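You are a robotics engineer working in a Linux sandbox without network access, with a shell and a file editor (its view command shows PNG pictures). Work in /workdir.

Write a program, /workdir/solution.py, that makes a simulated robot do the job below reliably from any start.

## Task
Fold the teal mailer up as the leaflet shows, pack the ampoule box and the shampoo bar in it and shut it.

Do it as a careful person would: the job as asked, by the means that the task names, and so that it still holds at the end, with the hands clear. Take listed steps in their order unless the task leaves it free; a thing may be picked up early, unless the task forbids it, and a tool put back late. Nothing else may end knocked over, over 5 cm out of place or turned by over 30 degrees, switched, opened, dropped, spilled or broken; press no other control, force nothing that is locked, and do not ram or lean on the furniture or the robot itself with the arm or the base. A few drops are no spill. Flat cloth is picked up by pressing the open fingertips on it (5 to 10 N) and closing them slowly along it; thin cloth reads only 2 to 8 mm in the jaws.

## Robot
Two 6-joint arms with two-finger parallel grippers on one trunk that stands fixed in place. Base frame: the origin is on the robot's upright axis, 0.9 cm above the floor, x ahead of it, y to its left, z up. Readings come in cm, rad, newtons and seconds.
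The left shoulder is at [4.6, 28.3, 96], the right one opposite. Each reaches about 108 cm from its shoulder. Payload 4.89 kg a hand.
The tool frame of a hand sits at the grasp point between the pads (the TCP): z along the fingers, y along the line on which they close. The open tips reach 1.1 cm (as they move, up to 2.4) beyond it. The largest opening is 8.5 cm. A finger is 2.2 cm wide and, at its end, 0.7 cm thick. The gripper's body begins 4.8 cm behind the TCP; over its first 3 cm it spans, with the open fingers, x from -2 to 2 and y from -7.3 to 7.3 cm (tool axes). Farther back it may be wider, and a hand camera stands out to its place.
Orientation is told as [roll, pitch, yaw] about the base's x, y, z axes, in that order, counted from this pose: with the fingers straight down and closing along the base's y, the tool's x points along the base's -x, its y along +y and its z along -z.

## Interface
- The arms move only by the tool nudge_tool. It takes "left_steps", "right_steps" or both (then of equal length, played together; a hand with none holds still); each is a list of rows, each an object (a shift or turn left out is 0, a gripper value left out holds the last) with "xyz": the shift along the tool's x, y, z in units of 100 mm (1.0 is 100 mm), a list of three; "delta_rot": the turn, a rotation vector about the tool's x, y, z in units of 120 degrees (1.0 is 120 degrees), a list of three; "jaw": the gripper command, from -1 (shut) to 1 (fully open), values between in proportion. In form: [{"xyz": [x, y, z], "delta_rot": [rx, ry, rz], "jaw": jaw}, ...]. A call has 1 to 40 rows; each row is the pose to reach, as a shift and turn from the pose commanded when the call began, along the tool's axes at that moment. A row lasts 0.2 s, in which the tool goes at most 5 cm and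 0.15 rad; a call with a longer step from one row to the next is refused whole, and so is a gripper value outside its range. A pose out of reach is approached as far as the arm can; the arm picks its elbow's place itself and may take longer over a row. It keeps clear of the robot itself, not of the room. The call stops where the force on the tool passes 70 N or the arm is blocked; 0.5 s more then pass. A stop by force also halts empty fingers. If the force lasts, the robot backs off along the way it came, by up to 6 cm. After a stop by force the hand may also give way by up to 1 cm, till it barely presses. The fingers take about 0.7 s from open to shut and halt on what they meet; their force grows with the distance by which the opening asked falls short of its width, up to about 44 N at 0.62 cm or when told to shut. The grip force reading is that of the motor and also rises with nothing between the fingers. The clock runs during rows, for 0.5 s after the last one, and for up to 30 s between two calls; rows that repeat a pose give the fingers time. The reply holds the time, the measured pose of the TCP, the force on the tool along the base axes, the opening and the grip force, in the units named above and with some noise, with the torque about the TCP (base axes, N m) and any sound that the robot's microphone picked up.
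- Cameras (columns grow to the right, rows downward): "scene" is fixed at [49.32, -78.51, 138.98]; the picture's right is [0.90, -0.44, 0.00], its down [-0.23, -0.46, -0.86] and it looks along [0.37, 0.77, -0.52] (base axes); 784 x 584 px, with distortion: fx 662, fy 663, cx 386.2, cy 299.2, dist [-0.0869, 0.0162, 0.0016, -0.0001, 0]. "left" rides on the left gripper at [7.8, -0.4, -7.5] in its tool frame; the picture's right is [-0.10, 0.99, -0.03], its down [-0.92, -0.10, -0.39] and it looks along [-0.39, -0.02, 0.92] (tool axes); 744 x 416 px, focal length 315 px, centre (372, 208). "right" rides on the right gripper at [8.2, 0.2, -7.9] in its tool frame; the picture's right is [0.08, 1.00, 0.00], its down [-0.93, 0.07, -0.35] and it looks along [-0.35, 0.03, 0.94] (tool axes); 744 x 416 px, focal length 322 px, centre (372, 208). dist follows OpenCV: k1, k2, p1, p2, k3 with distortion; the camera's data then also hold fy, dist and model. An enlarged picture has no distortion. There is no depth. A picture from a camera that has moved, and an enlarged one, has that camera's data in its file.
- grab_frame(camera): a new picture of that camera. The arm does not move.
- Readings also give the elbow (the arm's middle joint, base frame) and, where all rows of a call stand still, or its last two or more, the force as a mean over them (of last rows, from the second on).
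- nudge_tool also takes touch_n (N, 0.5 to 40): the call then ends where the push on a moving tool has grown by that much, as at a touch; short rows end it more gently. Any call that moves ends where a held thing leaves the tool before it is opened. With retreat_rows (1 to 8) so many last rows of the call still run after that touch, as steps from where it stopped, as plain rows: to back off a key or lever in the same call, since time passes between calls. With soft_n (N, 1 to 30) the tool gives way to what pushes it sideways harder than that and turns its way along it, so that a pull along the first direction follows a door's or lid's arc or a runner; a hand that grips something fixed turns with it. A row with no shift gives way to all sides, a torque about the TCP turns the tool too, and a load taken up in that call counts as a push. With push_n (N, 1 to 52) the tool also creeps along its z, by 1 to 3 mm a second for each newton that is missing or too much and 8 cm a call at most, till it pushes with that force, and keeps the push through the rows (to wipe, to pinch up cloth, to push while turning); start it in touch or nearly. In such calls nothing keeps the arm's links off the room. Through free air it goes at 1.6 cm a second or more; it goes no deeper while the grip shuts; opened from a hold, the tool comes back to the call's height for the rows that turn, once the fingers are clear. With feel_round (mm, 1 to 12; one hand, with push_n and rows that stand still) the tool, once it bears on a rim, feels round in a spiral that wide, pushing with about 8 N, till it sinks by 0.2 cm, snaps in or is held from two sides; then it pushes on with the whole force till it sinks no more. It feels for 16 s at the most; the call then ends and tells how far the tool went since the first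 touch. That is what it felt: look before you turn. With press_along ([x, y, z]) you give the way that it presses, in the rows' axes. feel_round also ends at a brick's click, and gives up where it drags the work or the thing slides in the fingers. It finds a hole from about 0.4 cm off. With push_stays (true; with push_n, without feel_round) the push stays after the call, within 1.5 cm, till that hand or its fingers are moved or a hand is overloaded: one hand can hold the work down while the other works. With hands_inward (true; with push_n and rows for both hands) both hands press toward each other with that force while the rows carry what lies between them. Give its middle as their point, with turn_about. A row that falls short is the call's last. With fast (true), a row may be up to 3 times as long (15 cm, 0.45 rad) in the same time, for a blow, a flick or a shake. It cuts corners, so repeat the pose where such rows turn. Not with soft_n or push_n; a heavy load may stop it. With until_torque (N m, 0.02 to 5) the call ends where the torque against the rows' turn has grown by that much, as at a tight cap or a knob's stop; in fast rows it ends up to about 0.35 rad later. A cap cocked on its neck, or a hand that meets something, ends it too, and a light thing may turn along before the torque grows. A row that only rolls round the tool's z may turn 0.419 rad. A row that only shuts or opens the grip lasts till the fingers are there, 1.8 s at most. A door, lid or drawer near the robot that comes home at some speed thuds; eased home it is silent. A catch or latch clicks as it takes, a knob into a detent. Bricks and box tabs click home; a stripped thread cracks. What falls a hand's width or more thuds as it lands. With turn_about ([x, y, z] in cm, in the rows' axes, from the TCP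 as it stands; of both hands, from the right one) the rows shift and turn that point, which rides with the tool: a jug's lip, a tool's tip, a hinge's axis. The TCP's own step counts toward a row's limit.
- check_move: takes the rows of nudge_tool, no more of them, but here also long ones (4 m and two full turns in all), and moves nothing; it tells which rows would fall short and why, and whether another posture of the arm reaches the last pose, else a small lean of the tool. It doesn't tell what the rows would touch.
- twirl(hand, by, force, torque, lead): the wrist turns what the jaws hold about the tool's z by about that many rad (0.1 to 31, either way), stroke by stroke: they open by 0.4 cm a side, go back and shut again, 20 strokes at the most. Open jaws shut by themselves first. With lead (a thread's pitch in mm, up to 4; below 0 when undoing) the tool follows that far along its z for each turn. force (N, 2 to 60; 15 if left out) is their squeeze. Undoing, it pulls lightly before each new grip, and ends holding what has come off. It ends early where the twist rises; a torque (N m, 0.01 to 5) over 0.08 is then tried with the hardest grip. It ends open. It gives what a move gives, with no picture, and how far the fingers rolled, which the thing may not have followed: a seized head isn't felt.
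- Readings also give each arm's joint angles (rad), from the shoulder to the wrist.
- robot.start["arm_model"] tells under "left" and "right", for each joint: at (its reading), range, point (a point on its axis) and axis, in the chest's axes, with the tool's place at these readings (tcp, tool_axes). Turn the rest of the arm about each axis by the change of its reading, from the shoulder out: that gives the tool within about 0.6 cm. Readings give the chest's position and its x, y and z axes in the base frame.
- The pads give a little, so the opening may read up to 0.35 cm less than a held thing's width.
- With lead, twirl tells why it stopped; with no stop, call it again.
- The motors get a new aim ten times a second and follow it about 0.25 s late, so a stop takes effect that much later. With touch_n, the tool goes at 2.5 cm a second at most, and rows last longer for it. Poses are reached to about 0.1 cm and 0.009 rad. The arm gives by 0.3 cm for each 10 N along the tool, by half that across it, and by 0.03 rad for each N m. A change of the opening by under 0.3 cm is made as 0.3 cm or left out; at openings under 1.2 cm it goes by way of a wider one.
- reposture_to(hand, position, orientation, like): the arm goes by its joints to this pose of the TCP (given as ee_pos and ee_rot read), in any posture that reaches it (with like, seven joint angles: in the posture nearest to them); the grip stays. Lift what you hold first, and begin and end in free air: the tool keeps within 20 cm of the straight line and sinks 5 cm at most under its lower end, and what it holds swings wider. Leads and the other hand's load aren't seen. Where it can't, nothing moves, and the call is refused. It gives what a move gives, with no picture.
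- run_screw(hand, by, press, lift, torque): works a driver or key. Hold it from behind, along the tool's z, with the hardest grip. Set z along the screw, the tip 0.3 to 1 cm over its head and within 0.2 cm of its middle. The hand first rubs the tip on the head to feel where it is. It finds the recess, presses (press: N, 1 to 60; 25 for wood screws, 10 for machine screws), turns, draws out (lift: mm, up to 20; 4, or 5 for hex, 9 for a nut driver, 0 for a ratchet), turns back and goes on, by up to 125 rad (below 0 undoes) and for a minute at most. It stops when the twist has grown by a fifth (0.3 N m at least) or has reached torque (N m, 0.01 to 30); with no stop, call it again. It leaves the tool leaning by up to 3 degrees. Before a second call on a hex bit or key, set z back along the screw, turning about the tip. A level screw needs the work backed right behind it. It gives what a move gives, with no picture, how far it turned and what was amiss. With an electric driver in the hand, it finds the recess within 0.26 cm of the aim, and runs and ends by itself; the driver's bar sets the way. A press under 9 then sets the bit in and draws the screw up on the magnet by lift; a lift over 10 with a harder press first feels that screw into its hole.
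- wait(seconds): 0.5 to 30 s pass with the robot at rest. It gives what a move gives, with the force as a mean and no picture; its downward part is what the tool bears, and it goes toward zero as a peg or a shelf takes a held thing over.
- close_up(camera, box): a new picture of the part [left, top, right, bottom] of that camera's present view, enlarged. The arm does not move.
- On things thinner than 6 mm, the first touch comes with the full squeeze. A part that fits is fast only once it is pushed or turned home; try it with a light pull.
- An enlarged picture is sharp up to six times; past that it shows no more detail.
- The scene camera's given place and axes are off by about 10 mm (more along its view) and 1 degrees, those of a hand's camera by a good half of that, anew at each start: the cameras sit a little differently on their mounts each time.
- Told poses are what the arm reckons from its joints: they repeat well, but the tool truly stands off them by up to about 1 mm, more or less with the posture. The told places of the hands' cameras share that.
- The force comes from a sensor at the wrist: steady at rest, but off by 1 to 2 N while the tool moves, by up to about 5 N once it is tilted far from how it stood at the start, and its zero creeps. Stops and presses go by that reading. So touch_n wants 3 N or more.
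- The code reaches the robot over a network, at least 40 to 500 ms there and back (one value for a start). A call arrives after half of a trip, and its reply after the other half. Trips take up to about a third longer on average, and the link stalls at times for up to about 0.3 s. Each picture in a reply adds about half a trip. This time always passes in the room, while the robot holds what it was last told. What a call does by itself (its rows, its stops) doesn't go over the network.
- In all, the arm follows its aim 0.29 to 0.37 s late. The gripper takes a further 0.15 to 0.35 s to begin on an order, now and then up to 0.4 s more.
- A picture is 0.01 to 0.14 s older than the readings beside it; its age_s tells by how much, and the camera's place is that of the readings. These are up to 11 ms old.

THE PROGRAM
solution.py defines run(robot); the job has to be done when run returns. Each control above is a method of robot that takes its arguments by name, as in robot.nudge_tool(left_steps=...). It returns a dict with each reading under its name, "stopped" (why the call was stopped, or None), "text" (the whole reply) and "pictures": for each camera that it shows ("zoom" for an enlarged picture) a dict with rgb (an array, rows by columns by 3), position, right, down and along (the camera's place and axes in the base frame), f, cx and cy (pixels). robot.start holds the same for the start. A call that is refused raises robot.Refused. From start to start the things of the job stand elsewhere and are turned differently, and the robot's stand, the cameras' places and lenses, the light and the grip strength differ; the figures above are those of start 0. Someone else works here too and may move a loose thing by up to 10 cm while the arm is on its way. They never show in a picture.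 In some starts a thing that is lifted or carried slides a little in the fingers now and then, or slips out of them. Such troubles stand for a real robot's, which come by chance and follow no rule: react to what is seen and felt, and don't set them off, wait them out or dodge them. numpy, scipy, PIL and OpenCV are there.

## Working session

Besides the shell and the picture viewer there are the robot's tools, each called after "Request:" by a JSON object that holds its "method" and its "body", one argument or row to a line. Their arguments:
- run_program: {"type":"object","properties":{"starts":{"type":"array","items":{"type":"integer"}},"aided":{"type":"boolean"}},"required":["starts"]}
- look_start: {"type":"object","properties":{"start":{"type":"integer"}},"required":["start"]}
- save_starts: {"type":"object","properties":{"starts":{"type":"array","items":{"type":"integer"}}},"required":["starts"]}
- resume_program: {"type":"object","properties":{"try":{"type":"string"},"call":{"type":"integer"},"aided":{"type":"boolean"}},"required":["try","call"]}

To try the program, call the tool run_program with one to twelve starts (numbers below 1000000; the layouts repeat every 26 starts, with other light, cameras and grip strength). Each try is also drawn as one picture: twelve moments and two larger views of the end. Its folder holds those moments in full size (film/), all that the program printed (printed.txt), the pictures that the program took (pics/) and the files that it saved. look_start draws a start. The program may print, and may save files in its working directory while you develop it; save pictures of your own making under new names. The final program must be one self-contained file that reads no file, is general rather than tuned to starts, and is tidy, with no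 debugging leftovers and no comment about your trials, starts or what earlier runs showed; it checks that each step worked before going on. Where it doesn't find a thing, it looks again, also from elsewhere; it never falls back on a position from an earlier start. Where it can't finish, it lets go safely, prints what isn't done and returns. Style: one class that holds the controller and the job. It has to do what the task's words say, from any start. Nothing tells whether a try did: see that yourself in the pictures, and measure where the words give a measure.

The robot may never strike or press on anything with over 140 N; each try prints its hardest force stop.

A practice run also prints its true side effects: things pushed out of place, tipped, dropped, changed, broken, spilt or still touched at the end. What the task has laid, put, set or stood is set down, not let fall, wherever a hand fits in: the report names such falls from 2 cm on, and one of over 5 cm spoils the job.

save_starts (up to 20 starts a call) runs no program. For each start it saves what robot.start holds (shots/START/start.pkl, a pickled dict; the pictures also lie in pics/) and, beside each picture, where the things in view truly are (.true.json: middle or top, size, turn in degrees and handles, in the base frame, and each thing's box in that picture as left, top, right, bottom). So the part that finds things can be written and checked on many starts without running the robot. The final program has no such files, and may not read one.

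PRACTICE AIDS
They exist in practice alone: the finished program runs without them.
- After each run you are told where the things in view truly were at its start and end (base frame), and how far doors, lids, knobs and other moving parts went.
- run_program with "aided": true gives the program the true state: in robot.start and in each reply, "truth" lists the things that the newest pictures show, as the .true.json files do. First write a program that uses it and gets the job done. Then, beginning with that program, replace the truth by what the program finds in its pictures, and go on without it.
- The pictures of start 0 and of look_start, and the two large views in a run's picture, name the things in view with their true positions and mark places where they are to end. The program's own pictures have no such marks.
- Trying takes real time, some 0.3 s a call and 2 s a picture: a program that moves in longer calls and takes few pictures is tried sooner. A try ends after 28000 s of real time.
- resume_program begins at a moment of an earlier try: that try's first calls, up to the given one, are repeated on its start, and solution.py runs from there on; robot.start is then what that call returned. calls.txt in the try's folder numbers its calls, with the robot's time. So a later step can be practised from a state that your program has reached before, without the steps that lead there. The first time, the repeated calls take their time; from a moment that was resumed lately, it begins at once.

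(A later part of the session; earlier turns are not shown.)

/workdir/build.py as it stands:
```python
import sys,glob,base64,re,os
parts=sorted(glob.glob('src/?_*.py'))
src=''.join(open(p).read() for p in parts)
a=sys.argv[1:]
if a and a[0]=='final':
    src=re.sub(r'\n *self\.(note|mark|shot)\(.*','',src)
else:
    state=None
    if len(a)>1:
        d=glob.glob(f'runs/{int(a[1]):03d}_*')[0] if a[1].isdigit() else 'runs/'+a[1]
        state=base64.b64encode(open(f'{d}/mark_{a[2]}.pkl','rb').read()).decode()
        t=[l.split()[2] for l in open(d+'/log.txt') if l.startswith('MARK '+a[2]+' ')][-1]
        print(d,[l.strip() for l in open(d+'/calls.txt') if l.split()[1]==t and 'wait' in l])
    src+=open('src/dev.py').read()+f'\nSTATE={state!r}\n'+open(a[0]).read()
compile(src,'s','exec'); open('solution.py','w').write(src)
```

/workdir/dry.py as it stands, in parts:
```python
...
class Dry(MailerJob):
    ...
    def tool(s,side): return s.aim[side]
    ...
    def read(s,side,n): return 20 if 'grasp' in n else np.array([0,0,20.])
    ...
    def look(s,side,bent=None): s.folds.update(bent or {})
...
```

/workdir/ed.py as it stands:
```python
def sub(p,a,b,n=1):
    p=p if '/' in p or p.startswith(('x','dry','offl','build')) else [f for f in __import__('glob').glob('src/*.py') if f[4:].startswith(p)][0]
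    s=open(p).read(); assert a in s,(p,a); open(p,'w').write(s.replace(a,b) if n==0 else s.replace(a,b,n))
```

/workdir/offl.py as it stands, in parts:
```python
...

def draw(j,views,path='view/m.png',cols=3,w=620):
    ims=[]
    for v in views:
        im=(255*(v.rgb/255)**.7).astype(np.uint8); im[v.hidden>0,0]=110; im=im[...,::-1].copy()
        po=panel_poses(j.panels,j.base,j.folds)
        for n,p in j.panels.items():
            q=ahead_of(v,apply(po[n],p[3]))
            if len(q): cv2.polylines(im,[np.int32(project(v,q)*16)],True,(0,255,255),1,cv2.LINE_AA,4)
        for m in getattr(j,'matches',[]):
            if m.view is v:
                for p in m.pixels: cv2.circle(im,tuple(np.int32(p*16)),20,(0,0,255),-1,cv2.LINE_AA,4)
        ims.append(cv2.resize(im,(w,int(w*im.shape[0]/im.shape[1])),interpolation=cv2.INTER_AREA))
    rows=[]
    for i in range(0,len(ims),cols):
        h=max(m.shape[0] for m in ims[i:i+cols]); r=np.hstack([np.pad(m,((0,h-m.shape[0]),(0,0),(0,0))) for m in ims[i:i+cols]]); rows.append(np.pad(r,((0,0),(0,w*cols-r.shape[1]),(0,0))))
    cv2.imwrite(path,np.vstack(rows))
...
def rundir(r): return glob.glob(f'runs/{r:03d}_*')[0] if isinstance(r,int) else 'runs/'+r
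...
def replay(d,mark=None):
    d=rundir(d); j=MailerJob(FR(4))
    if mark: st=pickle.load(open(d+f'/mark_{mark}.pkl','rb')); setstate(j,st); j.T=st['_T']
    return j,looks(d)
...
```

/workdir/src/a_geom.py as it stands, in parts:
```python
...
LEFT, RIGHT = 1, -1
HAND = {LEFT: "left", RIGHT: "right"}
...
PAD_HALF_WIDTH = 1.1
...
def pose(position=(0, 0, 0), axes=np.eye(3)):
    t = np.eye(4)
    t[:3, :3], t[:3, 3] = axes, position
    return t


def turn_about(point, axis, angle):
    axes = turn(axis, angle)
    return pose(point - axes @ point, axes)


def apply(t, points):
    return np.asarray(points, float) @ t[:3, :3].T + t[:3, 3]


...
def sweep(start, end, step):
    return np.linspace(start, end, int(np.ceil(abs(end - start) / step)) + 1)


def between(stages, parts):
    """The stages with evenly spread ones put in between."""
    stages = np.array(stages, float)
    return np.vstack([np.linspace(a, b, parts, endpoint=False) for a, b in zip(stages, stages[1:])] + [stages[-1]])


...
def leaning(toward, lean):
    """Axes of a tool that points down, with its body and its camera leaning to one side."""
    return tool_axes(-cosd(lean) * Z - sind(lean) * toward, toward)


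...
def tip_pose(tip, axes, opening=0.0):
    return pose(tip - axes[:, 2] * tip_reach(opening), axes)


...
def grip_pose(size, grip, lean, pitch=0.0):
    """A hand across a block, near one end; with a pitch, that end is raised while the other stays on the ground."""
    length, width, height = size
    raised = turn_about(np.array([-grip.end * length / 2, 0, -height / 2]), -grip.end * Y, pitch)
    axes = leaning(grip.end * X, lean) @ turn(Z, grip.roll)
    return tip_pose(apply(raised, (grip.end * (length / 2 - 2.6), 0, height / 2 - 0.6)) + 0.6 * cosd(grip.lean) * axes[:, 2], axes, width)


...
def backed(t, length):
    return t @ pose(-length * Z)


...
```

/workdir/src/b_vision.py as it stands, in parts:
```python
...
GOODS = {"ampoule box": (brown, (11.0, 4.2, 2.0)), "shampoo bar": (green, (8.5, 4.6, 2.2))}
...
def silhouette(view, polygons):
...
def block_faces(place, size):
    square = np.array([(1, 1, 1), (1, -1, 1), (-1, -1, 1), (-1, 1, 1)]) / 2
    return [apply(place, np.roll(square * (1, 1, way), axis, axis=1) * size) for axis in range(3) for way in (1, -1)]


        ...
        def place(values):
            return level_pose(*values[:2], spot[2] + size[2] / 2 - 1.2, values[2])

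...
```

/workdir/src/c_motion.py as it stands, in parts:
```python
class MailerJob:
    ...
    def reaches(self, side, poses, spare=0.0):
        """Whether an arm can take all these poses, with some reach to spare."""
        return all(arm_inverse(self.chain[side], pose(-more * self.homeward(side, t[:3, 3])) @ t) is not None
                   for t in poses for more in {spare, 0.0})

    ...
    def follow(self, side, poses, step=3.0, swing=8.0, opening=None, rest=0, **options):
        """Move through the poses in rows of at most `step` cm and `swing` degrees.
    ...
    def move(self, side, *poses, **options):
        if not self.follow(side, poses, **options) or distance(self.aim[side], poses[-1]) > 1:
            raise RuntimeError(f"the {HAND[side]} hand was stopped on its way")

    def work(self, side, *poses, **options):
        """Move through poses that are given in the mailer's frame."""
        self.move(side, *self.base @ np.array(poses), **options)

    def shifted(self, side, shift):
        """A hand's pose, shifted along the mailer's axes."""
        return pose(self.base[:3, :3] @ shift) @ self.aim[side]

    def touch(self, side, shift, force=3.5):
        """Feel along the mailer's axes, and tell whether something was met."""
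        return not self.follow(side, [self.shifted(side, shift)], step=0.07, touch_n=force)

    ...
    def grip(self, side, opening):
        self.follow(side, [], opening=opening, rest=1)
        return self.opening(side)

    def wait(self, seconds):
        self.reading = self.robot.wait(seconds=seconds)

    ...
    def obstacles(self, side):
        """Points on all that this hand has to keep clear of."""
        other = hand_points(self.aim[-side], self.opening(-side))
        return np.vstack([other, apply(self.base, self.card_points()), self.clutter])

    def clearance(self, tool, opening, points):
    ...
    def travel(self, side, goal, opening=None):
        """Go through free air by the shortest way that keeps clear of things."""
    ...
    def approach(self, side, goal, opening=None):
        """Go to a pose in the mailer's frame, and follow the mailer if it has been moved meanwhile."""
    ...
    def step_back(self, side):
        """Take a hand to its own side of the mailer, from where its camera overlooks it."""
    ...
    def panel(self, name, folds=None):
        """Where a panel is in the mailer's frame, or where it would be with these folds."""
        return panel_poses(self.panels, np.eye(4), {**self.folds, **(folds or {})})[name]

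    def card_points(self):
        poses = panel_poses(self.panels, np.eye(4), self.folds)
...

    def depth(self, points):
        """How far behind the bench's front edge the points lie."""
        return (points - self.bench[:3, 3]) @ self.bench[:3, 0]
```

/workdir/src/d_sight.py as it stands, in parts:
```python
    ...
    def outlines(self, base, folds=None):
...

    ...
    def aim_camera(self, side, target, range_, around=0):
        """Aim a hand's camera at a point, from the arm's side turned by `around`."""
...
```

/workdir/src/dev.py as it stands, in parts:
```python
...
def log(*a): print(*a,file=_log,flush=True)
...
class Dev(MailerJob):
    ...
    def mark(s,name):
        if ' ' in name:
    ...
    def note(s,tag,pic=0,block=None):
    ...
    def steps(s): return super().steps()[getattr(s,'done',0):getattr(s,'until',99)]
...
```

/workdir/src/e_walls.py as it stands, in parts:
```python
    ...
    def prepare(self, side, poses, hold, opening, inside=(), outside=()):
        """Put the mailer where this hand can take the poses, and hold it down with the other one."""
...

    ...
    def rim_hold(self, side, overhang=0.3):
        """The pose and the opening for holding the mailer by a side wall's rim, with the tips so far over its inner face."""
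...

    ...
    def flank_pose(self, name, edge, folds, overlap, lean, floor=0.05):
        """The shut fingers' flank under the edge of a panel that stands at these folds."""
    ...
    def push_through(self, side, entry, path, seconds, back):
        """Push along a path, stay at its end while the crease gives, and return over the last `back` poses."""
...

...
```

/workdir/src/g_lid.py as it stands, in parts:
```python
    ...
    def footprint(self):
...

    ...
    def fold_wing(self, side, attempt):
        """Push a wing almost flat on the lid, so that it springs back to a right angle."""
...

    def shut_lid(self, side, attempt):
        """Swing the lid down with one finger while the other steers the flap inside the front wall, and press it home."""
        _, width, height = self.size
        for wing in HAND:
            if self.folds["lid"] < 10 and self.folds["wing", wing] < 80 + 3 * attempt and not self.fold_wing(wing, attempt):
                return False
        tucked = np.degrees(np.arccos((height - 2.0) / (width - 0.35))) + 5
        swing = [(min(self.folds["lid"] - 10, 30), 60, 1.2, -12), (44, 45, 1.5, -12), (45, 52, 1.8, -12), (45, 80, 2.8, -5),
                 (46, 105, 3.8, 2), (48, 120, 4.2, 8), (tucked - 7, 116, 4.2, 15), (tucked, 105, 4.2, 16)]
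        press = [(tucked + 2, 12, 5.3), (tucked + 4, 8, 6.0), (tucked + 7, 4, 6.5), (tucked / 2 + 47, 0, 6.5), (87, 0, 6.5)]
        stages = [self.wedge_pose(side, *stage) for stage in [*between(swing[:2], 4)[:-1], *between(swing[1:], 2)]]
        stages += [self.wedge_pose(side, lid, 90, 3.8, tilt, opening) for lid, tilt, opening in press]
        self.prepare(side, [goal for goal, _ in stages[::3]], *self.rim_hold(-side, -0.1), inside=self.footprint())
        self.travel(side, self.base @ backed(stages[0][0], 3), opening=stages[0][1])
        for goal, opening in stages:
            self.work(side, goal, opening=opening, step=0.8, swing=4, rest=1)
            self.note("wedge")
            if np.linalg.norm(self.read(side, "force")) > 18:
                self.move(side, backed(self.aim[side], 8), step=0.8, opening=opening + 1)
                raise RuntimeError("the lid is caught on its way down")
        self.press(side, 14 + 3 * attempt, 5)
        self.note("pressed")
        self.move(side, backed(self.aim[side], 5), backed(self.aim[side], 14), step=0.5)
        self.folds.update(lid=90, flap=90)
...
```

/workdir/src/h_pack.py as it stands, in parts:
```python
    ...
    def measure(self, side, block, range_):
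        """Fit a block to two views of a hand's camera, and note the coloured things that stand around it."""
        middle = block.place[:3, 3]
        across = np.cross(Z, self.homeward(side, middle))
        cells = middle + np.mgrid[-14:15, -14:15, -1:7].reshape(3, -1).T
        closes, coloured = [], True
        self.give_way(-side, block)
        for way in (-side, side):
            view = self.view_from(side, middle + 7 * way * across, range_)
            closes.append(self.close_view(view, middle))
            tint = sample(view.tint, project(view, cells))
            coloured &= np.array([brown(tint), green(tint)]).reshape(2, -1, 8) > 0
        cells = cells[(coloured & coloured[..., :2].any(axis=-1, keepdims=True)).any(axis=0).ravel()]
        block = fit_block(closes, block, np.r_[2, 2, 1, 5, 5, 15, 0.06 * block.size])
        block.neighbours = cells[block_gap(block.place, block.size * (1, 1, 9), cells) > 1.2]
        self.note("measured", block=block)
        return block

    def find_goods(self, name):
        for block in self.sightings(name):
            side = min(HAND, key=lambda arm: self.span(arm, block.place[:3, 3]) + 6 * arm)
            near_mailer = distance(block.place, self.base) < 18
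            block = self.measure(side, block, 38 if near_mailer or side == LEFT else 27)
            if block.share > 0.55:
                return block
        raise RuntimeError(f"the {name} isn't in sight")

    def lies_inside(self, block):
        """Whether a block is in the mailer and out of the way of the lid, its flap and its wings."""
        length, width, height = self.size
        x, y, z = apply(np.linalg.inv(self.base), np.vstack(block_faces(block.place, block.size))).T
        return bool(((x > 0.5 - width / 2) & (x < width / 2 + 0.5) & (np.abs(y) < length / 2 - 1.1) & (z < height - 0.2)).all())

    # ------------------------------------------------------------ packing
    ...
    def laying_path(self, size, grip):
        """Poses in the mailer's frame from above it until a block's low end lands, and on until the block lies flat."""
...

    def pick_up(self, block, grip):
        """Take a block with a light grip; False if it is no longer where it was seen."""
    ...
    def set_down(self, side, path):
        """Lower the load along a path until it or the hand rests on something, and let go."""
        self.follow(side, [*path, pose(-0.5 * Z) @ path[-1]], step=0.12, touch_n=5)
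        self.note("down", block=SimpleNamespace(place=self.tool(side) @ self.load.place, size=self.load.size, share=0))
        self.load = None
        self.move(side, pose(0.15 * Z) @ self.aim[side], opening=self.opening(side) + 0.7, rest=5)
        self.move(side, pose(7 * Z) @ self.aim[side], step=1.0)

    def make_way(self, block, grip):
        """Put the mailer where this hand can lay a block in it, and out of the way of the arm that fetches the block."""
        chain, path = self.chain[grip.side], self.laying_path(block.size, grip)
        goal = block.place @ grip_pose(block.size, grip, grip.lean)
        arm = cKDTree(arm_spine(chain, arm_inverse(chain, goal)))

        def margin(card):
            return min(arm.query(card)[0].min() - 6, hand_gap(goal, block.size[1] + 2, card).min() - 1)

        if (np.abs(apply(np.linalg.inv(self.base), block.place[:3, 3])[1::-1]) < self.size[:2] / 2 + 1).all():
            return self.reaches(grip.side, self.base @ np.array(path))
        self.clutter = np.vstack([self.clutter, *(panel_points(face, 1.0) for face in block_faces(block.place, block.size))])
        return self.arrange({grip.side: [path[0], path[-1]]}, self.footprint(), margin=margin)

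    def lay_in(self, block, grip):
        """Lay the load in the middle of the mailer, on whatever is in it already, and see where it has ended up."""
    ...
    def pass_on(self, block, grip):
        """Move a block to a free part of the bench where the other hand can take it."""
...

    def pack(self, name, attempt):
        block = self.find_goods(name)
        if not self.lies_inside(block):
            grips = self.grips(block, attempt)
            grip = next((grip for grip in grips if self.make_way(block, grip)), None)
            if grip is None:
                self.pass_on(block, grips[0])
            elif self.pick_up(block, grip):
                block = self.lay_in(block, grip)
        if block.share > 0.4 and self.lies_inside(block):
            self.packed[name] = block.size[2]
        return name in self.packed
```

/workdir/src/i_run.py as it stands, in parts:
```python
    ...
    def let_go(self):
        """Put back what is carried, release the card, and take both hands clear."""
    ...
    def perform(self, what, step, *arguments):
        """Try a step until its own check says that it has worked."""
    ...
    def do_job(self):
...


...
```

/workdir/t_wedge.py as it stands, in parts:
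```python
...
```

```bash
cd /workdir && python3 - <<'EOF'
from ed import sub
sub('d_','''                self.aim_camera(side, apply(base, 4 * Z), 38, around)
''','''                self.overlook(side, around)
''')
sub('d_','''    def view_from(self''','''    def overlook(self, side, around=0):
        """Aim a hand's camera at the whole mailer from above."""
        card = self.card_points()
        self.aim_camera(side, apply(self.base, (card.min(axis=0) + card.max(axis=0)) / 2), 36, around)

    def view_from(self''')
sub('g_','''        self.folds[wing] = 90
        self.step_back(side)
''','''        self.folds[wing] = 90
        self.overlook(side, -30 * side)
''')
sub('g_','''        self.work(side, release)
        self.step_back(side)
''','''        self.work(side, release)
        self.overlook(side, -60 * side)
''')
sub('g_','''    def wedge_pose(''','''    def flap_edge(self, folds=None):
        _, width, height = self.size
        return apply(self.panel("flap", folds), (1.5 * width + 2 * height - 1.03) * X)

    def open_lid(self, side):
        """Push a lid that hangs half shut back up, by the edge of its flap."""
        path = []
        for lid in sweep(self.folds["lid"] + 10, -60, 7):
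            axes = leaning(-X, np.interp(lid, (-60, 40), (5, 55)))
            path.append(tip_pose(self.flap_edge({"lid": lid}) + 3 * side * Y + axes @ (PAD_HALF_WIDTH, 0, 1.6), axes))
        self.prepare(side, [backed(path[0], 5), *path[::3]], *self.rim_hold(-side, -0.1), inside=self.footprint())
        self.push_through(side, [backed(path[0], 5)], path, 4, 7)
        self.move(side, backed(self.aim[side], 6))
        self.folds["lid"] = 0
        self.overlook(side, -60 * side)
        self.look(side, {"lid": 0, "flap": self.folds["flap"]})

    def wedge_pose(''')
sub('g_','''        for wing in HAND:
            if self.folds["lid"] < 10 and self.folds["wing", wing] < 80 + 3 * attempt and not self.fold_wing(wing, attempt):
                return False
''','''        if self.folds["lid"] > 15 and (self.flap_edge()[0] < -width / 2 - 0.5 or self.flap_edge()[2] > height):
            self.open_lid(side)
        for wing in HAND:
            if self.folds["lid"] < 15 and self.folds["wing", wing] < 80 + 3 * attempt and not self.fold_wing(wing, attempt):
                return False
''')
sub('g_','''(tucked - 7, 116, 4.2, 15), (tucked, 105, 4.2, 16)]
        press = [(tucked + 2, 12, 5.3), (tucked + 4, 8, 6.0), (tucked + 7, 4, 6.5), (tucked / 2 + 47, 0, 6.5), (87, 0, 6.5)]''',
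'''(tucked - 7, 116, 4.2, 15), (tucked, 109, 4.2, 15), (tucked + 6, 103, 4.2, 10)]
        press = [(tucked + 8, 6, 5.3), (tucked + 10, 3, 6.0), (tucked / 2 + 48, 0, 6.5), (87, 0, 6.5)]''')
sub('f_','''[(0, 59, 1.2, 5), (2, 60, 1.4, 18), (12, 58, 1.6, 25), (35, 52, 2.0, 25), (60, 48, 2.4, 22), (92, 45, 2.6, 15)]''',
'''[(0, 59, 1.2, 5), (1, 54, 2.0, 30), (13, 48, 2.4, 35), (35, 48, 2.4, 30), (60, 47, 2.5, 22), (92, 45, 2.6, 15)]''')
sub('f_','''            path[0] = self.flank_pose(inner, edge, {}, 1.2, 30)
''','''            path[:3] = [self.flank_pose(inner, edge, {}, overlap, 35) for overlap in (1.2, 1.5, 1.8)]
''')
EOF
cat > x2.py <<'EOF'
def main(j):
    j.until=12; j.do_job()
EOF
python3 build.py x2.py 051_start49 square; cat dry.py | head -c 2500; grep -E "^ *[0-9]+ 12(59|60)" runs/051_start38/calls.txt
```

```text
runs/051_start49 ['221 424.5 s wait']
"""kinematic dry run from a survey mark: python3 dry.py dir..."""
from offl import *
import sys,time,traceback
class Dry(MailerJob):
    def __init__(s,d,mark='survey'):
        s.locked={}; s.packed={}; s.load=None
        setstate(s,pickle.load(open(rundir(d)+f'/mark_{mark}.pkl','rb'))); s.op={1:0.,-1:8.5}; s.reading={'text':'click'}; s.msgs=[]; s.rows=0; s.done=STAGES.index(mark)+1; s.until=99; s.troubles=(RuntimeError,); s.T=tools.truth(int(d.split('start')[1])%26); s.trace=[]
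    def tool(s,side): return s.aim[side]
    def opening(s,side): return s.op[side]
    def read(s,side,n): return 20 if 'grasp' in n else np.array([0,0,20.])
    def grip(s,side,o): s.op[side]=o; return max(o,.3)
    def wait(s,t): pass
    def mark(s,n): pass
    def look(s,side,bent=None): s.folds.update(bent or {})
    def touch(s,side,shift,force=0): s.aim[side]=s.shifted(side,shift*.45); return True
    def note(s,t,p=0,block=0):
        if t.startswith(('carry','travel','pass','grip ')): s.msgs.append(t)
    def follow(s,side,poses,step=3,swing=8,opening=None,**o):
        s.clicks=1
        if s.pressing==side: s.pressing=None
        if opening is not None: s.op[side]=opening
        for t in poses:
            q0,q=arm_inverse(s.chain[side],s.aim[side]),arm_inverse(s.chain[side],t)
            m='UNREACH' if q is None else 'JUMP' if q0 is not None and np.abs(q-q0).max()>1.5 else None
            if m:
                m+=':'+[f.name for f in traceback.extract_stack() if f.name not in('follow','move','work')][-1]
                if m not in s.msgs[-1:]: s.msgs.append(m)
            s.aim[side]=t; s.trace.append((side,t,s.op[side]))
        return True
    def perform(s,what,step,*a):
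        n=len(s.msgs); t=time.time()
        try: step(*a,0)
        except RuntimeError as e: s.msgs.append('EXC '+str(e)+' '+'<'.join(f.name for f in traceback.extract_tb(e.__traceback__)[:0:-1])); return False
        finally:
            if len(s.msgs)>n: s.msgs.insert(n,f'\n   {step.__name__}{a if a else ""} {time.time()-t:.0f}s')
        return True
    def steps(s): return super().steps()[s.done:s.until]
    def sightings(s,name):
        t=s.T[name]; yield SimpleNamespace(colour=None,place=pose(t['centre'],turn(Z,t['yaw'])),size=np.array(t['size']),share=1,neighbours=np.zeros((0,3)))
    def view(s,*a): return SimpleNamespace(tint=np.zeros((9,9,2),'f'),frame=np.eye(4),lens=None,focal=np.ones(2),centre=np.zeros(2))
    def close_view(s,v,p): return v
    def cover(s,*a): return 0
impor682 1259.1 s grab_frame
683 1259.4 s grab_frame
684 1259.7 s grab_frame
```

```bash
cd /workdir && (timeout 570 python3 dry.py 051_start38 051_start42 051_start49 051_start48 046_start33 046_start51 2>&1 | grep -E "^0|UNREACH|EXC|JUMP|travel|Error" | cut -c1-200 | head -c 3000) 
```

```text
051_start38 
   shut_lid(1,) 0s | EXC the lid is caught on its way down shut_lid
051_start42 
   shut_lid(1,) 0s | EXC the left hand has no free way to [83. 11. 97.] travel<shut_lid
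051_start49 
   shut_lid(1,) 0s | EXC the lid is caught on its way down shut_lid
051_start48 
   shut_lid(1,) 0s | EXC the lid is caught on its way down shut_lid
046_start33 
   shut_lid(1,) 1s | UNREACH:shut_lid | EXC the lid is caught on its way down shut_lid
046_start51 
   shut_lid(1,) 1s | UNREACH:shut_lid | EXC the lid is caught on its way down shut_lid
```

Request:
{"method": "resume_program", "body": {
  "try": "051_start49",
  "call": 221,
  "aided": true
}}

```text
start 49: the program ran to its end; ended at 677 s after 121 calls; force stops 0; side effects: none; picture: runs/052_start49/film.png
truly, at the start (base frame, cm): teal mailer middle [71.1, 29.8, 79.0], turned -89.0 degrees; ampoule box middle [85.9, 4.7, 80.5], turned -147.0 degrees; teal mailer inside top [71.5, 29.8, 79.1], turned -89.0 degrees; shampoo bar middle [73.8, -8.4, 80.6], turned 109.0 degrees; teal mailer left front ear middle [61.8, 41.4, 79.0], turned to -0.0 degrees (shut 90.0, open 0.0); teal mailer front wall middle [62.0, 29.6, 79.0], turned to 0.0 degrees (shut 90.0, open 0.0); teal mailer left outer wall middle [70.8, 42.7, 79.0], turned to -0.0 degrees (shut 90.0, open 0.0); teal mailer left wall top middle [70.7, 46.3, 79.0], turned to 0.0 degrees (shut 90.0, open 0.0); teal mailer left inner wall middle [70.6, 49.9, 79.0], turned to 0.0 degrees (shut 90.0, open 0.0); teal mailer left back ear middle [79.8, 41.8, 79.0], turned to 0.0 degrees (shut 90.0, open 0.0); teal mailer right front ear middle [62.4, 17.8, 79.0], turned to -0.0 degrees (shut 90.0, open 0.0); kit board middle [78.6, -3.1, 79.2], turned -74.0 degrees; teal mailer right inner wall middle [71.6, 9.7, 79.0], turned to 0.0 degrees (shut 90.0, open 0.0); teal mailer back wall middle [80.3, 30.0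, 79.0], turned to -0.0 degrees (shut 90.0, open 0.0); teal mailer right wall top middle [71.5, 13.3, 79.0], turned to 0.0 degrees (shut 90.0, open 0.0); teal mailer right outer wall middle [71.4, 16.9, 79.0], turned to -0.0 degrees (shut 90.0, open 0.0)
truly, at the end (base frame, cm): teal mailer middle [62.7, 34.2, 79.0], turned -87.0 degrees; ampoule box middle [85.9, 4.6, 80.5], turned -147.0 degrees; shampoo bar middle [73.9, -8.5, 80.6], turned 110.0 degrees; teal mailer right lid wing middle [69.2, 23.7, 91.2], turned to 1.4 degrees (shut 90.0, open 0.0); teal mailer left lid wing middle [68.0, 45.4, 91.2], turned to 0.0 degrees (shut 90.0, open 0.0); teal mailer right wall top middle [63.2, 25.0, 85.5], turned to 93.9 degrees (shut 90.0, open 0.0); teal mailer left wall top middle [62.2, 43.4, 85.5], turned to 94.8 degrees (shut 90.0, open 0.0); teal mailer right outer wall middle [63.3, 24.6, 82.3], turned to 89.6 degrees (shut 90.0, open 0.0); teal mailer right front ear middle [59.9, 24.8, 82.1], turned to 89.5 degrees (shut 90.0, open 0.0); teal mailer right inner wall middle [63.2, 25.3, 82.3], turned to 85.5 degrees (shut 90.0, open 0.0); teal mailer left outer wall middle [62.1, 43.8, 82.3], turned to 89.6 degrees (shut 90.0, open 0.0); teal mailer left inner wall middle [62.2, 43.1, 82.3], turned to 85.5 degrees (shut 90.0, open 0.0); teal mailer left back ear middle [65.5, 43.6, 82.1], turned to 89.5 degrees (shut 90.0, open 0.0); teal mailer lid middle [68.6, 34.5, 91.3], turned to 0.8 degrees (shut 90.0, open 0.0); teal mailer tuck flap middle [68.6, 34.5, 99.9], turned to 0.0 degrees (shut 90.0, open 0.0); teal mailer front wall middle [56.8, 33.9, 82.2], turned to 89.4 degrees (shut 90.0, open 0.0)
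truly, parts that move: teal mailer left front ear turns from 90 (shut) to 0 (open) degrees: -0 at the start, -25.8 to 155.6 on the way, 89.5 at the end; teal mailer front wall turns from 90 (shut) to 0 (open) degrees: 0 at the start, 0 to 145.7 on the way, 89.4 at the end; teal mailer left outer wall turns from 90 (shut) to 0 (open) degrees: -0 at the start, -0.1 to 90.4 on the way, 89.6 at the end; teal mailer left wall top turns from 90 (shut) to 0 (open) degrees: 0 at the start, 0 to 99.1 on the way, 94.8 at the end; teal mailer left inner wall turns from 90 (shut) to 0 (open) degrees: 0 at the start, 0 to 112.1 on the way, 85.5 at the end; teal mailer left back ear turns from 90 (shut) to 0 (open) degrees: 0 at the start, -18.3 to 157.8 on the way, 89.5 at the end; teal mailer right front ear turns from 90 (shut) to 0 (open) degrees: -0 at the start, -25.8 to 156.9 on the way, 89.5 at the end; teal mailer right inner wall turns from 90 (shut) to 0 (open) degrees: 0 at the start, 0 to 111.9 on the way, 85.5 at the end
The mailer is folded, packed and shut.
```

```bash
cd /workdir && cat > lg2 <<'EOF'
#!/bin/bash
# compact log without looks: lg2 dir [width]
cd /workdir; for d in $(ls -d runs/$1*); do echo "## $d"; grep -v -E "MARK|sight |look .*\)$|NOTE.*click" $d/log.txt | sed -E 's/ #[0-9]+//; s/\b0\././g; s/ +/ /g; s/\|~? e\(-?\.[0-2][0-9],-?\.[0-2][0-9],-?\.[01][0-9],-?\.[0-9]\)//; s/[LR]\[[-0-9]+,[-0-9]+,3[2-7]\]o[0-9.]+//; s/ +/ /g' | cut -c1-${2:-120}; done
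EOF
chmod +x lg2; ./lg2 052 | head -c 2000
python3 - <<'EOF'
from ed import sub
sub('g_','''        self.prepare(side, [goal for goal, _ in stages[::3]], *self.rim_hold(-side, -0.1), inside=self.footprint())
        self.travel(side, self.base @ backed(stages[0][0], 3), opening=stages[0][1])
''','''        before = backed(stages[0][0], 3)
        self.prepare(side, [backed(before, 4), *(goal for goal, _ in stages[::3])], *self.rim_hold(-side, -0.1), inside=self.footprint())
        self.travel(side, self.base @ before, opening=stages[0][1])
''')
s=open('dry.py').read().replace("np.array([0,0,20.])","np.array([0,0,20.*(s.pressing==side)])"); open('dry.py','w').write(s)
EOF
timeout 500 python3 dry.py 051_start42 046_start33 046_start51 2>&1 | grep -E "^0|UNREACH|EXC|JUMP|travel|Error|shut_lid" | cut -c1-200 | head -c 3000
cat > x2.py <<'EOF'
def main(j):
    j.folds.update(lid=52,flap=60); j.aim={s:j.tool(s) for s in HAND}; j.pressing=None
    j.look(LEFT); j.do_job()
EOF
python3 build.py x2.py 051_start38 shampoo
```

```text
## runs/052_start49
435 look .96 .81 .00 front=87(87) back=85(86) Lfe=91(92) Lbe=92(95) Rfe=92(94) Rbe=92(88) Rw=2
451 edge [ .03 .01 -.05] 
459 lifted R[1,-3,1]o0.0 Rt=19 Ri=39
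468 raised Ro=90 Rt=16 Ri=31
494 rolled back=86(85) flap=0(1) Lfe=91(93) Ro=89 Rt=97 Ri=53
511 pinched .96 Rt=80 Ri=100
519 seated 1 [ 1.88 -9.19 2.35] R[-8,-8,47]o1.0 back=88 Rt=86 Ri=94
528 seated 1 [ 1.71 -9.04 .66] R[-4,-6,44]o1.1 front=88(86) Rt=94 Ri=86
537 seated 1 [ 1.7 -8.93 .67] R[-2,-6,43]o2.0 
547 == rside 
576 edge [.09 . .01] 
584 lifted L[-1,4,2]o0.0 Lt=16 Li=42
593 raised Lo=90 Lt=13 Li=35
620 rolled lid=1(1) Lfe=89(93) Lbe=89(97) Lo=89 Lt=98 Li=49
635 pinched .96 L[1,3,2]o1.0 Lt=80 Li=101
643 seated 1 [2. 9.27 2.43] L[-4,0,47]o1.0 Lt=84 Li=96
652 seated 1 [1.77 9.31 .65] L[-2,-2,44]o1.1 Lt=95 Li=86
661 seated 1 [1.75 9.3 .66] L[-1,-1,43]o2.0 
671 == lside Lbe=90(90)
051_start42 
   shut_lid(1,) 7s | EXC there is no free place on the bench to work on the mailer prepare<shut_lid
046_start33 
   shut_lid(1,) 1s | carry -3 2 15
046_start51 
   shut_lid(1,) 1s | carry -2 2 15
runs/051_start38 ['641 1179.4 s wait']
```

Request:
{"method": "resume_program", "body": {
  "try": "051_start38",
  "call": 681,
  "aided": true
}}

```text
start 38: the program ran to its end; ended at 1367 s after 57 calls; force stops 0; side effects: none; picture: runs/053_start38/film.png
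truly, at the start (base frame, cm): teal mailer middle [65.0, 41.5, 77.8], turned -38.0 degrees; ampoule box middle [89.8, -1.4, 79.4], turned 17.0 degrees; teal mailer inside top [65.2, 41.8, 77.9], turned -38.0 degrees; shampoo bar middle [76.3, 0.9, 79.5], turned -85.0 degrees; teal mailer left outer wall middle [54.4, 49.7, 77.8], turned to 0.0 degrees (shut 90.0, open 0.0); teal mailer left wall top middle [51.2, 52.1, 77.8], turned to -0.0 degrees (shut 90.0, open 0.0); teal mailer left back ear middle [61.1, 55.9, 77.8], turned to 0.0 degrees (shut 90.0, open 0.0); teal mailer left inner wall middle [48.1, 54.5, 77.8], turned to -0.0 degrees (shut 90.0, open 0.0); teal mailer left front ear middle [50.1, 41.6, 77.8], turned to -0.0 degrees (shut 90.0, open 0.0); teal mailer back wall middle [70.6, 48.8, 77.8], turned to -0.0 degrees (shut 90.0, open 0.0); teal mailer front wall middle [59.4, 34.3, 77.8], turned to 0.0 degrees (shut 90.0, open 0.0); teal mailer left lid wing middle [67.1, 62.8, 77.8], turned to 0.0 degrees (shut 90.0, open 0.0); teal mailer lid middle [76.1, 55.9, 77.8], turned to 0.0 degrees (shut 90.0, open 0.0); kit board middle [82.0, 3.9, 78.0], turned -85.0 degrees; teal mailer right back ear middle [79.8, 41.4, 77.8], turned to 0.1 degrees (shut 90.0, open 0.0); teal mailer right outer wall middle [75.6, 33.3, 77.8], turned to 0.0 degrees (shut 90.0, open 0.0)
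truly, at the end (base frame, cm): teal mailer right wall top middle [64.7, 18.2, 85.1], turned to 93.6 degrees (shut 90.0, open 0.0); teal mailer left wall top middle [61.4, 36.7, 85.1], turned to 92.9 degrees (shut 90.0, open 0.0); teal mailer right outer wall middle [64.8, 17.9, 81.5], turned to 89.6 degrees (shut 90.0, open 0.0); teal mailer right lid wing middle [64.5, 19.0, 82.5], turned to 89.6 degrees (shut 90.0, open 0.0); teal mailer left outer wall middle [61.4, 37.0, 81.5], turned to 89.6 degrees (shut 90.0, open 0.0); teal mailer right inner wall middle [64.6, 18.6, 81.5], turned to 85.9 degrees (shut 90.0, open 0.0); teal mailer left lid wing middle [61.6, 35.8, 82.5], turned to 91.2 degrees (shut 90.0, open 0.0); kit board middle [82.0, 3.9, 78.0], turned -85.0 degrees; teal mailer lid middle [63.1, 27.5, 85.2], turned to 87.5 degrees (shut 90.0, open 0.0); teal mailer tuck flap middle [57.9, 26.5, 82.1], turned to 92.1 degrees (shut 90.0, open 0.0); teal mailer front wall middle [57.6, 26.5, 81.4], turned to 89.3 degrees (shut 90.0, open 0.0); teal mailer back wall middle [68.4, 28.4, 81.5], turned to 91.0 degrees (shut 90.0, open 0.0); rubber stamp middle [90.9, -10.1, 81.5], turned -122.0 degrees; leaflet middle [107.7, 10.6, 90.9], turned -74.0 degrees
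truly, parts that move: teal mailer left outer wall turns from 90 (shut) to 0 (open) degrees: 0 at the start, -0.1 to 90.4 on the way, 89.6 at the end; teal mailer left wall top turns from 90 (shut) to 0 (open) degrees: -0 at the start, -0 to 99.3 on the way, 92.9 at the end; teal mailer left back ear turns from 90 (shut) to 0 (open) degrees: 0 at the start, -18.3 to 156.4 on the way, 89.5 at the end; teal mailer left inner wall turns from 90 (shut) to 0 (open) degrees: -0 at the start, -0 to 109.5 on the way, 86.6 at the end; teal mailer left front ear turns from 90 (shut) to 0 (open) degrees: -0 at the start, -27.9 to 156.1 on the way, 89.5 at the end; teal mailer back wall turns from 90 (shut) to 0 (open) degrees: -0 at the start, -0 to 144.5 on the way, 91 at the end; teal mailer front wall turns from 90 (shut) to 0 (open) degrees: 0 at the start, 0 to 146.9 on the way, 89.3 at the end; teal mailer left lid wing turns from 90 (shut) to 0 (open) degrees: 0 at the start, 0 to 159.9 on the way, 91.2 at the end
The mailer is folded, packed and shut.
```

```bash
cd /workdir && ./lg2 053 | head -c 2500; python3 t_wedge.py 053; ./sm 051_start42 | grep -E "carry|== (survey|flap|shampoo)"; for d in runs/051_* runs/047_* runs/046_*; do echo -n "$(grep -A4 ' pressed' $d/log.txt | grep -o -E ' lid=[0-9]+' | tr -d '\n') ;"; done
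```

```text
## runs/053_start38
1292 pushed back=87 lid=-51(55) flap=40(58)
1308 wedge 
1310 wedge lid=-8(-12)
1311 wedge lid=6
1313 wedge back=91 lid=22
1314 wedge lid=38
1316 wedge 
1317 wedge 
1319 wedge lid=40 flap=71
1320 wedge flap=85
1322 wedge flap=96
1323 wedge lid=42 flap=107
1324 wedge L[-3,0,3]o4.3 flap=114
1326 wedge L[-3,0,3]o4.1 flap=121
1328 wedge L[-2,0,3]o4.2 lid=48
1329 wedge L[-2,0,4]o4.2 lid=52 flap=119
1331 wedge lid=55 flap=116
1332 wedge L[0,-1,4]o4.4 lid=60 flap=114
1333 wedge lid=62 flap=111
1335 wedge L[-2,0,4]o4.4 lid=66 flap=108
1336 wedge lid=68 flap=106
1338 wedge lid=71
1339 wedge lid=75 flap=102
1340 wedge lid=83 flap=96
1346 pressed L[3,1,13]o6.8 front=89 lid=91 flap=88
1364 == shut 
053_start38 t65 42/121(2.0,1.6) 48/121(1.8,0.7) 52/119(1.6,0.0) 55/116(1.2,-0.4) 60/114(1.1,-1.2) 62/111(0.8,-1.5) 66/108(0.6,-2.2) 68/106(0.4,-2.6) 71/106(0.6,-3.1)
54 == survey 
112 carry -7 0 -15 R[-3,-1,35]o6.7
191 carry 3 2 15 
308 carry 1 4 -20 R[-5,3,34]o7.0
818 == flap R[-4,0,35]o4.4 Rw=90(93)
949 == shampoo 
951 carry 3 -2 35 
 lid=92 lid=90 lid=90 ; lid=92 lid=91 ; lid=86 lid=51 lid=51 lid=86 lid=52 ; lid=91 ; lid=92 lid=91 ; lid=92 lid=89 lid=89 ; lid=91 lid=91 ; lid=91 lid=91 ; lid=91 lid=91 ; lid=91 lid=91 ; lid=4 lid=4 lid=3 ; lid=91 lid=91 ; lid=92 lid=92 ; lid=91 lid=91 ; lid=91 lid=91 ; lid=91 lid=91 ; lid=92 lid=92 ; lid=92 lid=91 ; lid=91 lid=91 ; lid=91 lid=91 ; lid=91 lid=91 ; lid=91 lid=91 lid=91 lid=91 ; lid=91 lid=91 lid=91 lid=91 ; ; lid=86 lid=53 lid=53 lid=53 lid=53 lid=91 lid=91 ;
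```

```bash
cd /workdir && cat > t_cl.py <<'EOF'
from offl import *
import sys
ims=[]
for a in sys.argv[1:]:
    d,m=a.split(':'); j,_=replay(d,m); k=6
    im=np.full((70*k,130*k,3),255,np.uint8); P=lambda p:np.int32(np.c_[(65-p[:,1])*k,(115-p[:,0])*k])
    c=j.clutter[np.argsort(j.clutter[:,2])]
    for p,h in zip(P(c),c[:,2]-j.bench[2,3]): cv2.rectangle(im,tuple(p-3),tuple(p+3),(int(220-8*h),int(220-8*h),220),-1)
    cv2.polylines(im,[P(apply(j.bench,[(0,-90,0),(0,90,0)]))],0,(0,0,0))
    for o in j.outlines(j.base): cv2.polylines(im,[P(o)],1,(160,120,0))
    sc=cv2.imread(sorted(glob.glob(rundir(d)+'/pics/*scene.png'))[1]); ims.append(np.hstack([im,cv2.resize(sc,(564,420))]))
cv2.imwrite('view/m.png',np.vstack(ims))
EOF
python3 t_cl.py 051_start42:shampoo
```

```text
(no output)
```

View /workdir/view/m.png

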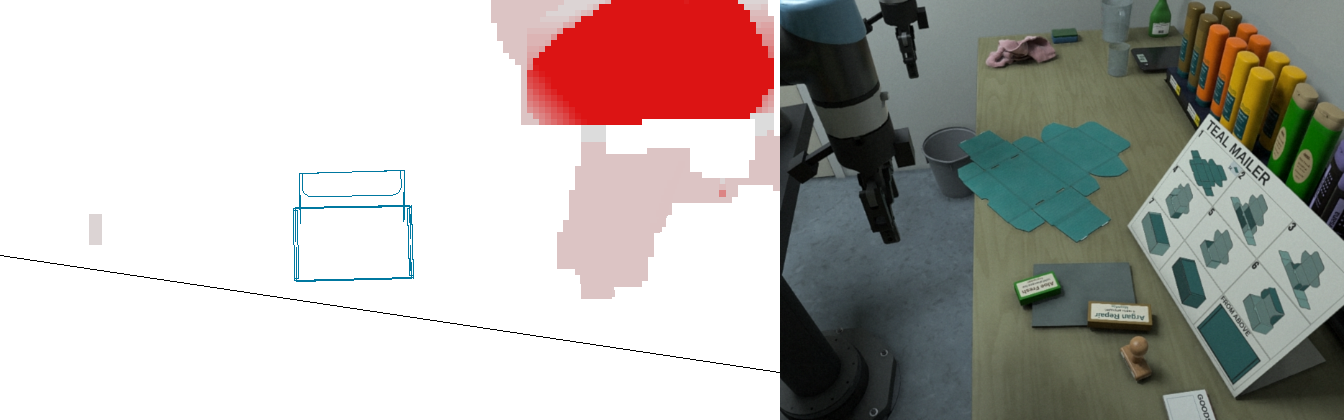

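```bash
cd /workdir && python3 - <<'EOF'
import re
s=open('src/g_lid.py').read()
i=s.index('    def shut_lid(')
s=s[:i]+'''    def closing_path(self, side):
        """Poses and openings that swing the lid down with one finger while the other steers the flap inside the front wall."""
        _, width, height = self.size
        start = min(self.folds["lid"], 25)
        tucked = np.degrees(np.arccos((height - 2.0) / (width - 0.35))) + 5
        swing = between([(start + 10, 56, 1.2, -8), (44, 45, 1.5, -12)], 3)
        tuck = between([(45, 52, 1.8, -12), (45, 80, 2.8, -5), (46, 105, 3.8, 2), (48, 120, 4.2, 8),
                        (tucked - 7, 116, 4.2, 15), (tucked, 109, 4.2, 15), (tucked + 6, 103, 4.2, 10)], 2)
        press = [(lid, 90, 3.8, tilt, opening) for lid, tilt, opening in
                 ((tucked + 8, 6, 5.3), (tucked + 10, 3, 6.0), (tucked / 2 + 48, 0, 6.5), (87, 0, 6.5))]
        return [self.wedge_pose(side, *stage) for stage in [(start - 9, 60, 0.2, -3), *swing, *tuck, *press]]

    def shut_lid(self, side, attempt):
        """Close the lid with its wings and its flap inside, and press it home."""
        _, width, height = self.size
        if self.folds["lid"] > 15 and (self.flap_edge()[0] < -width / 2 - 0.5 or self.flap_edge()[2] > height):
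            self.open_lid(side)
        for wing in HAND:
            if self.folds["lid"] < 15 and self.folds["wing", wing] < 80 + 3 * attempt and not self.fold_wing(wing, attempt):
                return False
        stages = self.closing_path(side)
        before = backed(stages[0][0], 3)
        self.prepare(side, [before, *(goal for goal, _ in stages[1::3])], *self.rim_hold(-side, -0.1), inside=self.footprint())
        self.travel(side, self.base @ before, opening=stages[0][1])
'''+s[s.index('        for goal, opening in stages:\n'):]
open('src/g_lid.py','w').write(s)
EOF
timeout 500 python3 dry.py 051_start42 046_start33 046_start51 051_start35 2>&1 | grep -E "^0|UNREACH|EXC|JUMP|travel|Error|shut_lid" | cut -c1-200 | head -c 3000
grep -h -B1 -A1 "left the tool" runs/0{46,47,51}_*/log.txt | grep -v -E "^--" | sed -E 's/ #[0-9]+//; s/\|.*//; s/the commanded.*//; s/== TROUBLE pack the//; s/the right hand was stopped on its way//' | cut -c1-110 | head -c 3000
```

```text
051_start42 
046_start33 
046_start51 
051_start35 
901 gripped 4.28 16  
  NOTE 905.0 ['stopped in row 1 (right hand): the held thing left the tool; 
905  shampoo bar:  move<travel<approach<lay_in<pack  
957 gripped 4.43 18  
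  NOTE 965.6 ['heard: thud', 'stopped in row 27 (right hand): the held thing left the tool; 
966  shampoo bar:  move<travel<approach<lay_in<pack  
1017 gripped 4.43 10  
  NOTE 1019.7 ['stopped in row 8 (left hand): the held thing left the tool; 
1020  shampoo bar: the left hand was stopped on its way move<pick_up<pack  
903 gripped 4.28 18  
  NOTE 904.9 ['stopped in row 7 (right hand): the held thing left the tool; 
905  ampoule box:  move<pick_up<pack  
858 gripped 4.45 27  
  NOTE 859.3 ['stopped in row 4 (right hand): the held thing left the tool; 
859  ampoule box:  move<pick_up<pack  
884 gripped 4.45 21  
  NOTE 885.6 ['stopped in row 4 (right hand): the held thing left the tool; 
886  ampoule box:  move<pick_up<pack  
1103 gripped 4.43 18  
  NOTE 1105.3 ['stopped in row 9 (right hand): the held thing left the tool; 
1105  shampoo bar:  move<pick_up<pack  
896 gripped 4.36 16  
  NOTE 902.3 ['heard: thud', 'stopped in row 4 (right hand): the held thing left the tool; 
902  shampoo bar:  move<travel<approach<lay_in<pack  
```

```bash
cd /workdir && for d in runs/0{46,47,51}_*; do echo "${d:9} $(grep -c 'left the tool' $d/log.txt) $(grep ' down ' $d/log.txt | grep -o -E 'off\[[^]]*\] yaw[-0-9.]+ tilt[0-9]+\([0-9]+\)' | sed -E 's/\b0\././g; s/ +/ /g; s/off//; s/yaw[-0-9.]+ tilt//' | tr '\n' ' ')"; done | head -c 3000
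```

```text
start26 0 [-.05 .03 .01] 9(10) [-.01 .04 -.01] 1(0) 
start30 0 [.02 .06 .18] 4(10) [ .07 -.03 -.18] 0(0) 
start31 0 [.13 .02 .89] 0(20) [-.1 -.01 -.16] 0(0) 
start32 0 [-.12 . -.06] 10(10) [-.04 .04 -.16] 2(0) 
start33 0 [ .3 -.05 .2 ] 0(0) [ .26 .01 -.07] 9(10) [ .13 -.01 .05] 0(0) 
start36 0 [-.01 .01 .91] 4(25) [ .02 -.02 -.26] 1(0) 
start37 1 [ .12 .03 -.01] 8(10) 
start51 0 [-.06 . -.06] 8(10) [-.21 -.01 -.03] 0(0) 
start34 0 [-.01 .04 .31] 7(10) [-.01 .03 -.08] 0(0) 
start38 2 [-.07 .01 .19] 8(10) [-.21 .01 -.12] 0(0) 
start39 0 [.13 .03 .36] 0(10) [ .07 -.01 -.12] 0(0) 
start40 0 [.06 .05 .18] 10(10) [-.1 .04 .08] 1(0) 
start41 1 [ .03 -.05 -.38] 11(10) [ .03 -.06 -.1 ] 0(0) 
start43 0 [-.2 .01 .32] 2(10) [-. .02 .03] 0(0) 
start44 2 [ .02 -.03 .51] 0(10) [.22 .01 .02] 0(4) 
start45 0 [.2 .03 .01] 6(9) [-.03 .04 -. ] 6(0) 
start35 0 [.17 .03 .35] 6(10) [-.02 -.03 .17] 0(0) 
start37 0 [ .12 .01 -. ] 8(9) [.12 .02 .04] 1(0) 
start38 1 [ .2 -. -.07] 10(10) [ .11 .03 -.07] 0(0) 
start42 0 [ .06 -.04 .35] 0(10) [ .17 -.02 .06] 0(0) 
start46 0 [-.12 .08 .19] 11(10) [ . .02 -.03] 0(0) 
start47 1 [ .13 -. -.06] 9(10) [ .03 -.01 -.02] 1(0) 
start48 0 [-.07 .01 .36] 0(10) [ .15 -.04 -.13] 0(0) 
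start49 0 [. .04 .56] 0(10) [ .08 .01 -.01] 0(0) 
start50 0 [-.09 -.08 .55] 0(10) [-.12 -. -.09] 3(0) 
```

```bash
cd /workdir && python3 - <<'EOF'
from ed import sub
sub('h_','''                return block
        raise RuntimeError(f"the {name} isn't in sight")
''','''                return block
        return None

    def shows_inside(self, name):
        """Whether a thing's colour shows in the mailer, however the thing may lie."""
        self.step_back(RIGHT)
        self.overlook(LEFT)
        view = self.view("left")
        inside = silhouette(view, self.outlines(self.base)[:1]) > 0
        return (GOODS[name][0](view.tint)[::2, ::2] > 0)[inside].sum() > 0.03 * inside.sum()

    def offset(self, block):
        return apply(np.linalg.inv(self.base), block.place[:3, 3])
''')
sub('h_','''        self.move(side, pose(7 * Z) @ self.aim[side], step=1.0)

    def make_way''','''        self.move(side, backed(self.aim[side], 7), step=1.0)

    def make_way''')
sub('h_','''        if (np.abs(apply(np.linalg.inv(self.base), block.place[:3, 3])[1::-1]) < self.size[:2] / 2 + 1).all():
            return self.reaches(grip.side, self.base @ np.array(path))
''','')
s=open('src/h_pack.py').read()
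s=s[:s.index('    def pack(self')]+'''    def lay_flat(self, block, grip):
        """Tip a block that stands on its side over, the way that has more room."""
        side, (_, width, height) = grip.side, block.size
        hold, points = grip_pose(block.size, grip, grip.lean), np.vstack([block.neighbours, apply(self.base, self.card_points())])
        goals = [block.place @ turn_about(np.array([0, way * width / 2, -height / 2]), X, -50 * way) @ hold for way in (1, -1)]
        goals = [goal for goal in goals if self.reaches(side, [goal, backed(goal, 7)], 1) and self.clearance(goal, 3.0, points) > 0.5]
        if not goals:
            raise RuntimeError("it stands on its side, with no room to tip it over")
        goal = max(goals, key=lambda goal: self.clearance(backed(goal, 7), 3.0, self.obstacles(side)) + min(self.depth(goal[:3, 3]), 6))
        if self.pick_up(block, grip):
            self.travel(side, pose(4 * Z) @ goal)
            self.set_down(side, [goal])

    def slide_to_middle(self, block):
        """Draw a block in the mailer away from the walls, with the finger tips on its top."""
        top = self.offset(block) + block.size[2] / 2 * Z
        side, above = LEFT if top[1] > 0 else RIGHT, tip_pose(top + Z, leaning(-X, 0))
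        self.prepare(side, [above, backed(above, 8)], *self.rim_hold(-side), inside=self.footprint())
        self.travel(side, self.base @ backed(above, 8), opening=0.0)
        self.work(side, above, step=1.0)
        if self.touch(side, -2 * Z):
            self.follow(side, [self.shifted(side, top * (-1, -1, 0))], step=0.2, push_n=5)
        self.move(side, backed(self.aim[side], 9))

    def fetch(self, block, attempt):
        """Bring a block nearer to being packed; returns it as it was last seen."""
        grips = self.grips(block, attempt)
        if block.size[2] > block.size[1]:
            self.lay_flat(block, grips[0])
        elif (grip := next((grip for grip in grips if self.make_way(block, grip)), None)) is None:
            self.pass_on(block, grips[0])
        elif self.pick_up(block, grip):
            return self.lay_in(block, grip)
        return block

    def pack(self, name, attempt):
        block = self.find_goods(name)
        if block is None:
            if not self.shows_inside(name):
                raise RuntimeError(f"the {name} isn't in sight")
            self.packed[name] = GOODS[name][1][2]
            return True
        if (np.abs(self.offset(block)[1::-1]) > self.size[:2] / 2).any():
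            block = self.fetch(block, attempt)
        elif not self.lies_inside(block):
            self.slide_to_middle(block)
        if block.share > 0.4 and self.lies_inside(block):
            self.packed[name] = block.size[2]
        return name in self.packed
'''
open('src/h_pack.py','w').write(s)
sub('h_','''        """Whether a block is in the mailer and out of the way of the lid, its flap and its wings."""
        length, width, height = self.size
        x, y, z = apply(np.linalg.inv(self.base), np.vstack(block_faces(block.place, block.size))).T
        return bool(((x > 0.5 - width / 2) & (x < width / 2 + 0.5) & (np.abs(y) < length / 2 - 1.1) & (z < height - 0.2)).all())
''','''        """Whether a block is in the mailer, clear of the lid, its flap and its wings; the first one has to bear the second."""
        length, width, height = self.size
        x, y, z = apply(np.linalg.inv(self.base), np.vstack(block_faces(block.place, block.size))).T
        clear = (x > 0.5 - width / 2) & (x < width / 2 + 0.5) & (np.abs(y) < length / 2 - 1.1) & (z < height - 0.2)
        return bool(clear.all() and (self.packed or abs(x.mean()) < 1.2))
''')
EOF
cat > x2.py <<'EOF'
def main(j):
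    """staged mishaps: ampoule falls in near the front wall; shampoo is stood on its side"""
    j.until=17
    b=j.find_goods('ampoule box'); g=j.grips(b,0)[0]; j.make_way(b,g); j.pick_up(b,g)
    p=j.laying_path(b.size,g); j.approach(g.side,pose(-(j.size[1]/2-b.size[1]/2-2.7)*X)@p[0]); j.load=None; j.grip(g.side,6); j.wait(1); j.note('dropped',1)
    j.mark('drop1')
    j.perform(*j.steps()[0])
    b=j.find_goods('shampoo bar'); g=j.grips(b,0)[0]; j.pick_up(b,g)
    for way in (1,-1):
        goal=b.place@turn_about(np.array([0,way*b.size[1]/2,-b.size[2]/2]),X,-78*way)@grip_pose(b.size,g,g.lean)
        if j.reaches(g.side,[pose(5*Z)@goal]): break
    try:
        j.clutter,c=j.clutter[:1],j.clutter; j.travel(g.side,pose(5*Z)@goal); j.clutter=c
        j.load=None; j.grip(g.side,5.6); j.move(g.side,backed(j.aim[g.side],5)); j.note('stood',1)
    except RuntimeError as e: j.note('staging '+str(e)); j.clutter=c; j.let_go()
    j.mark('drop2')
    j.do_job()
EOF
python3 build.py x2.py 051_start37 flap
```

```text
runs/051_start37 ['394 801.4 s wait']
```

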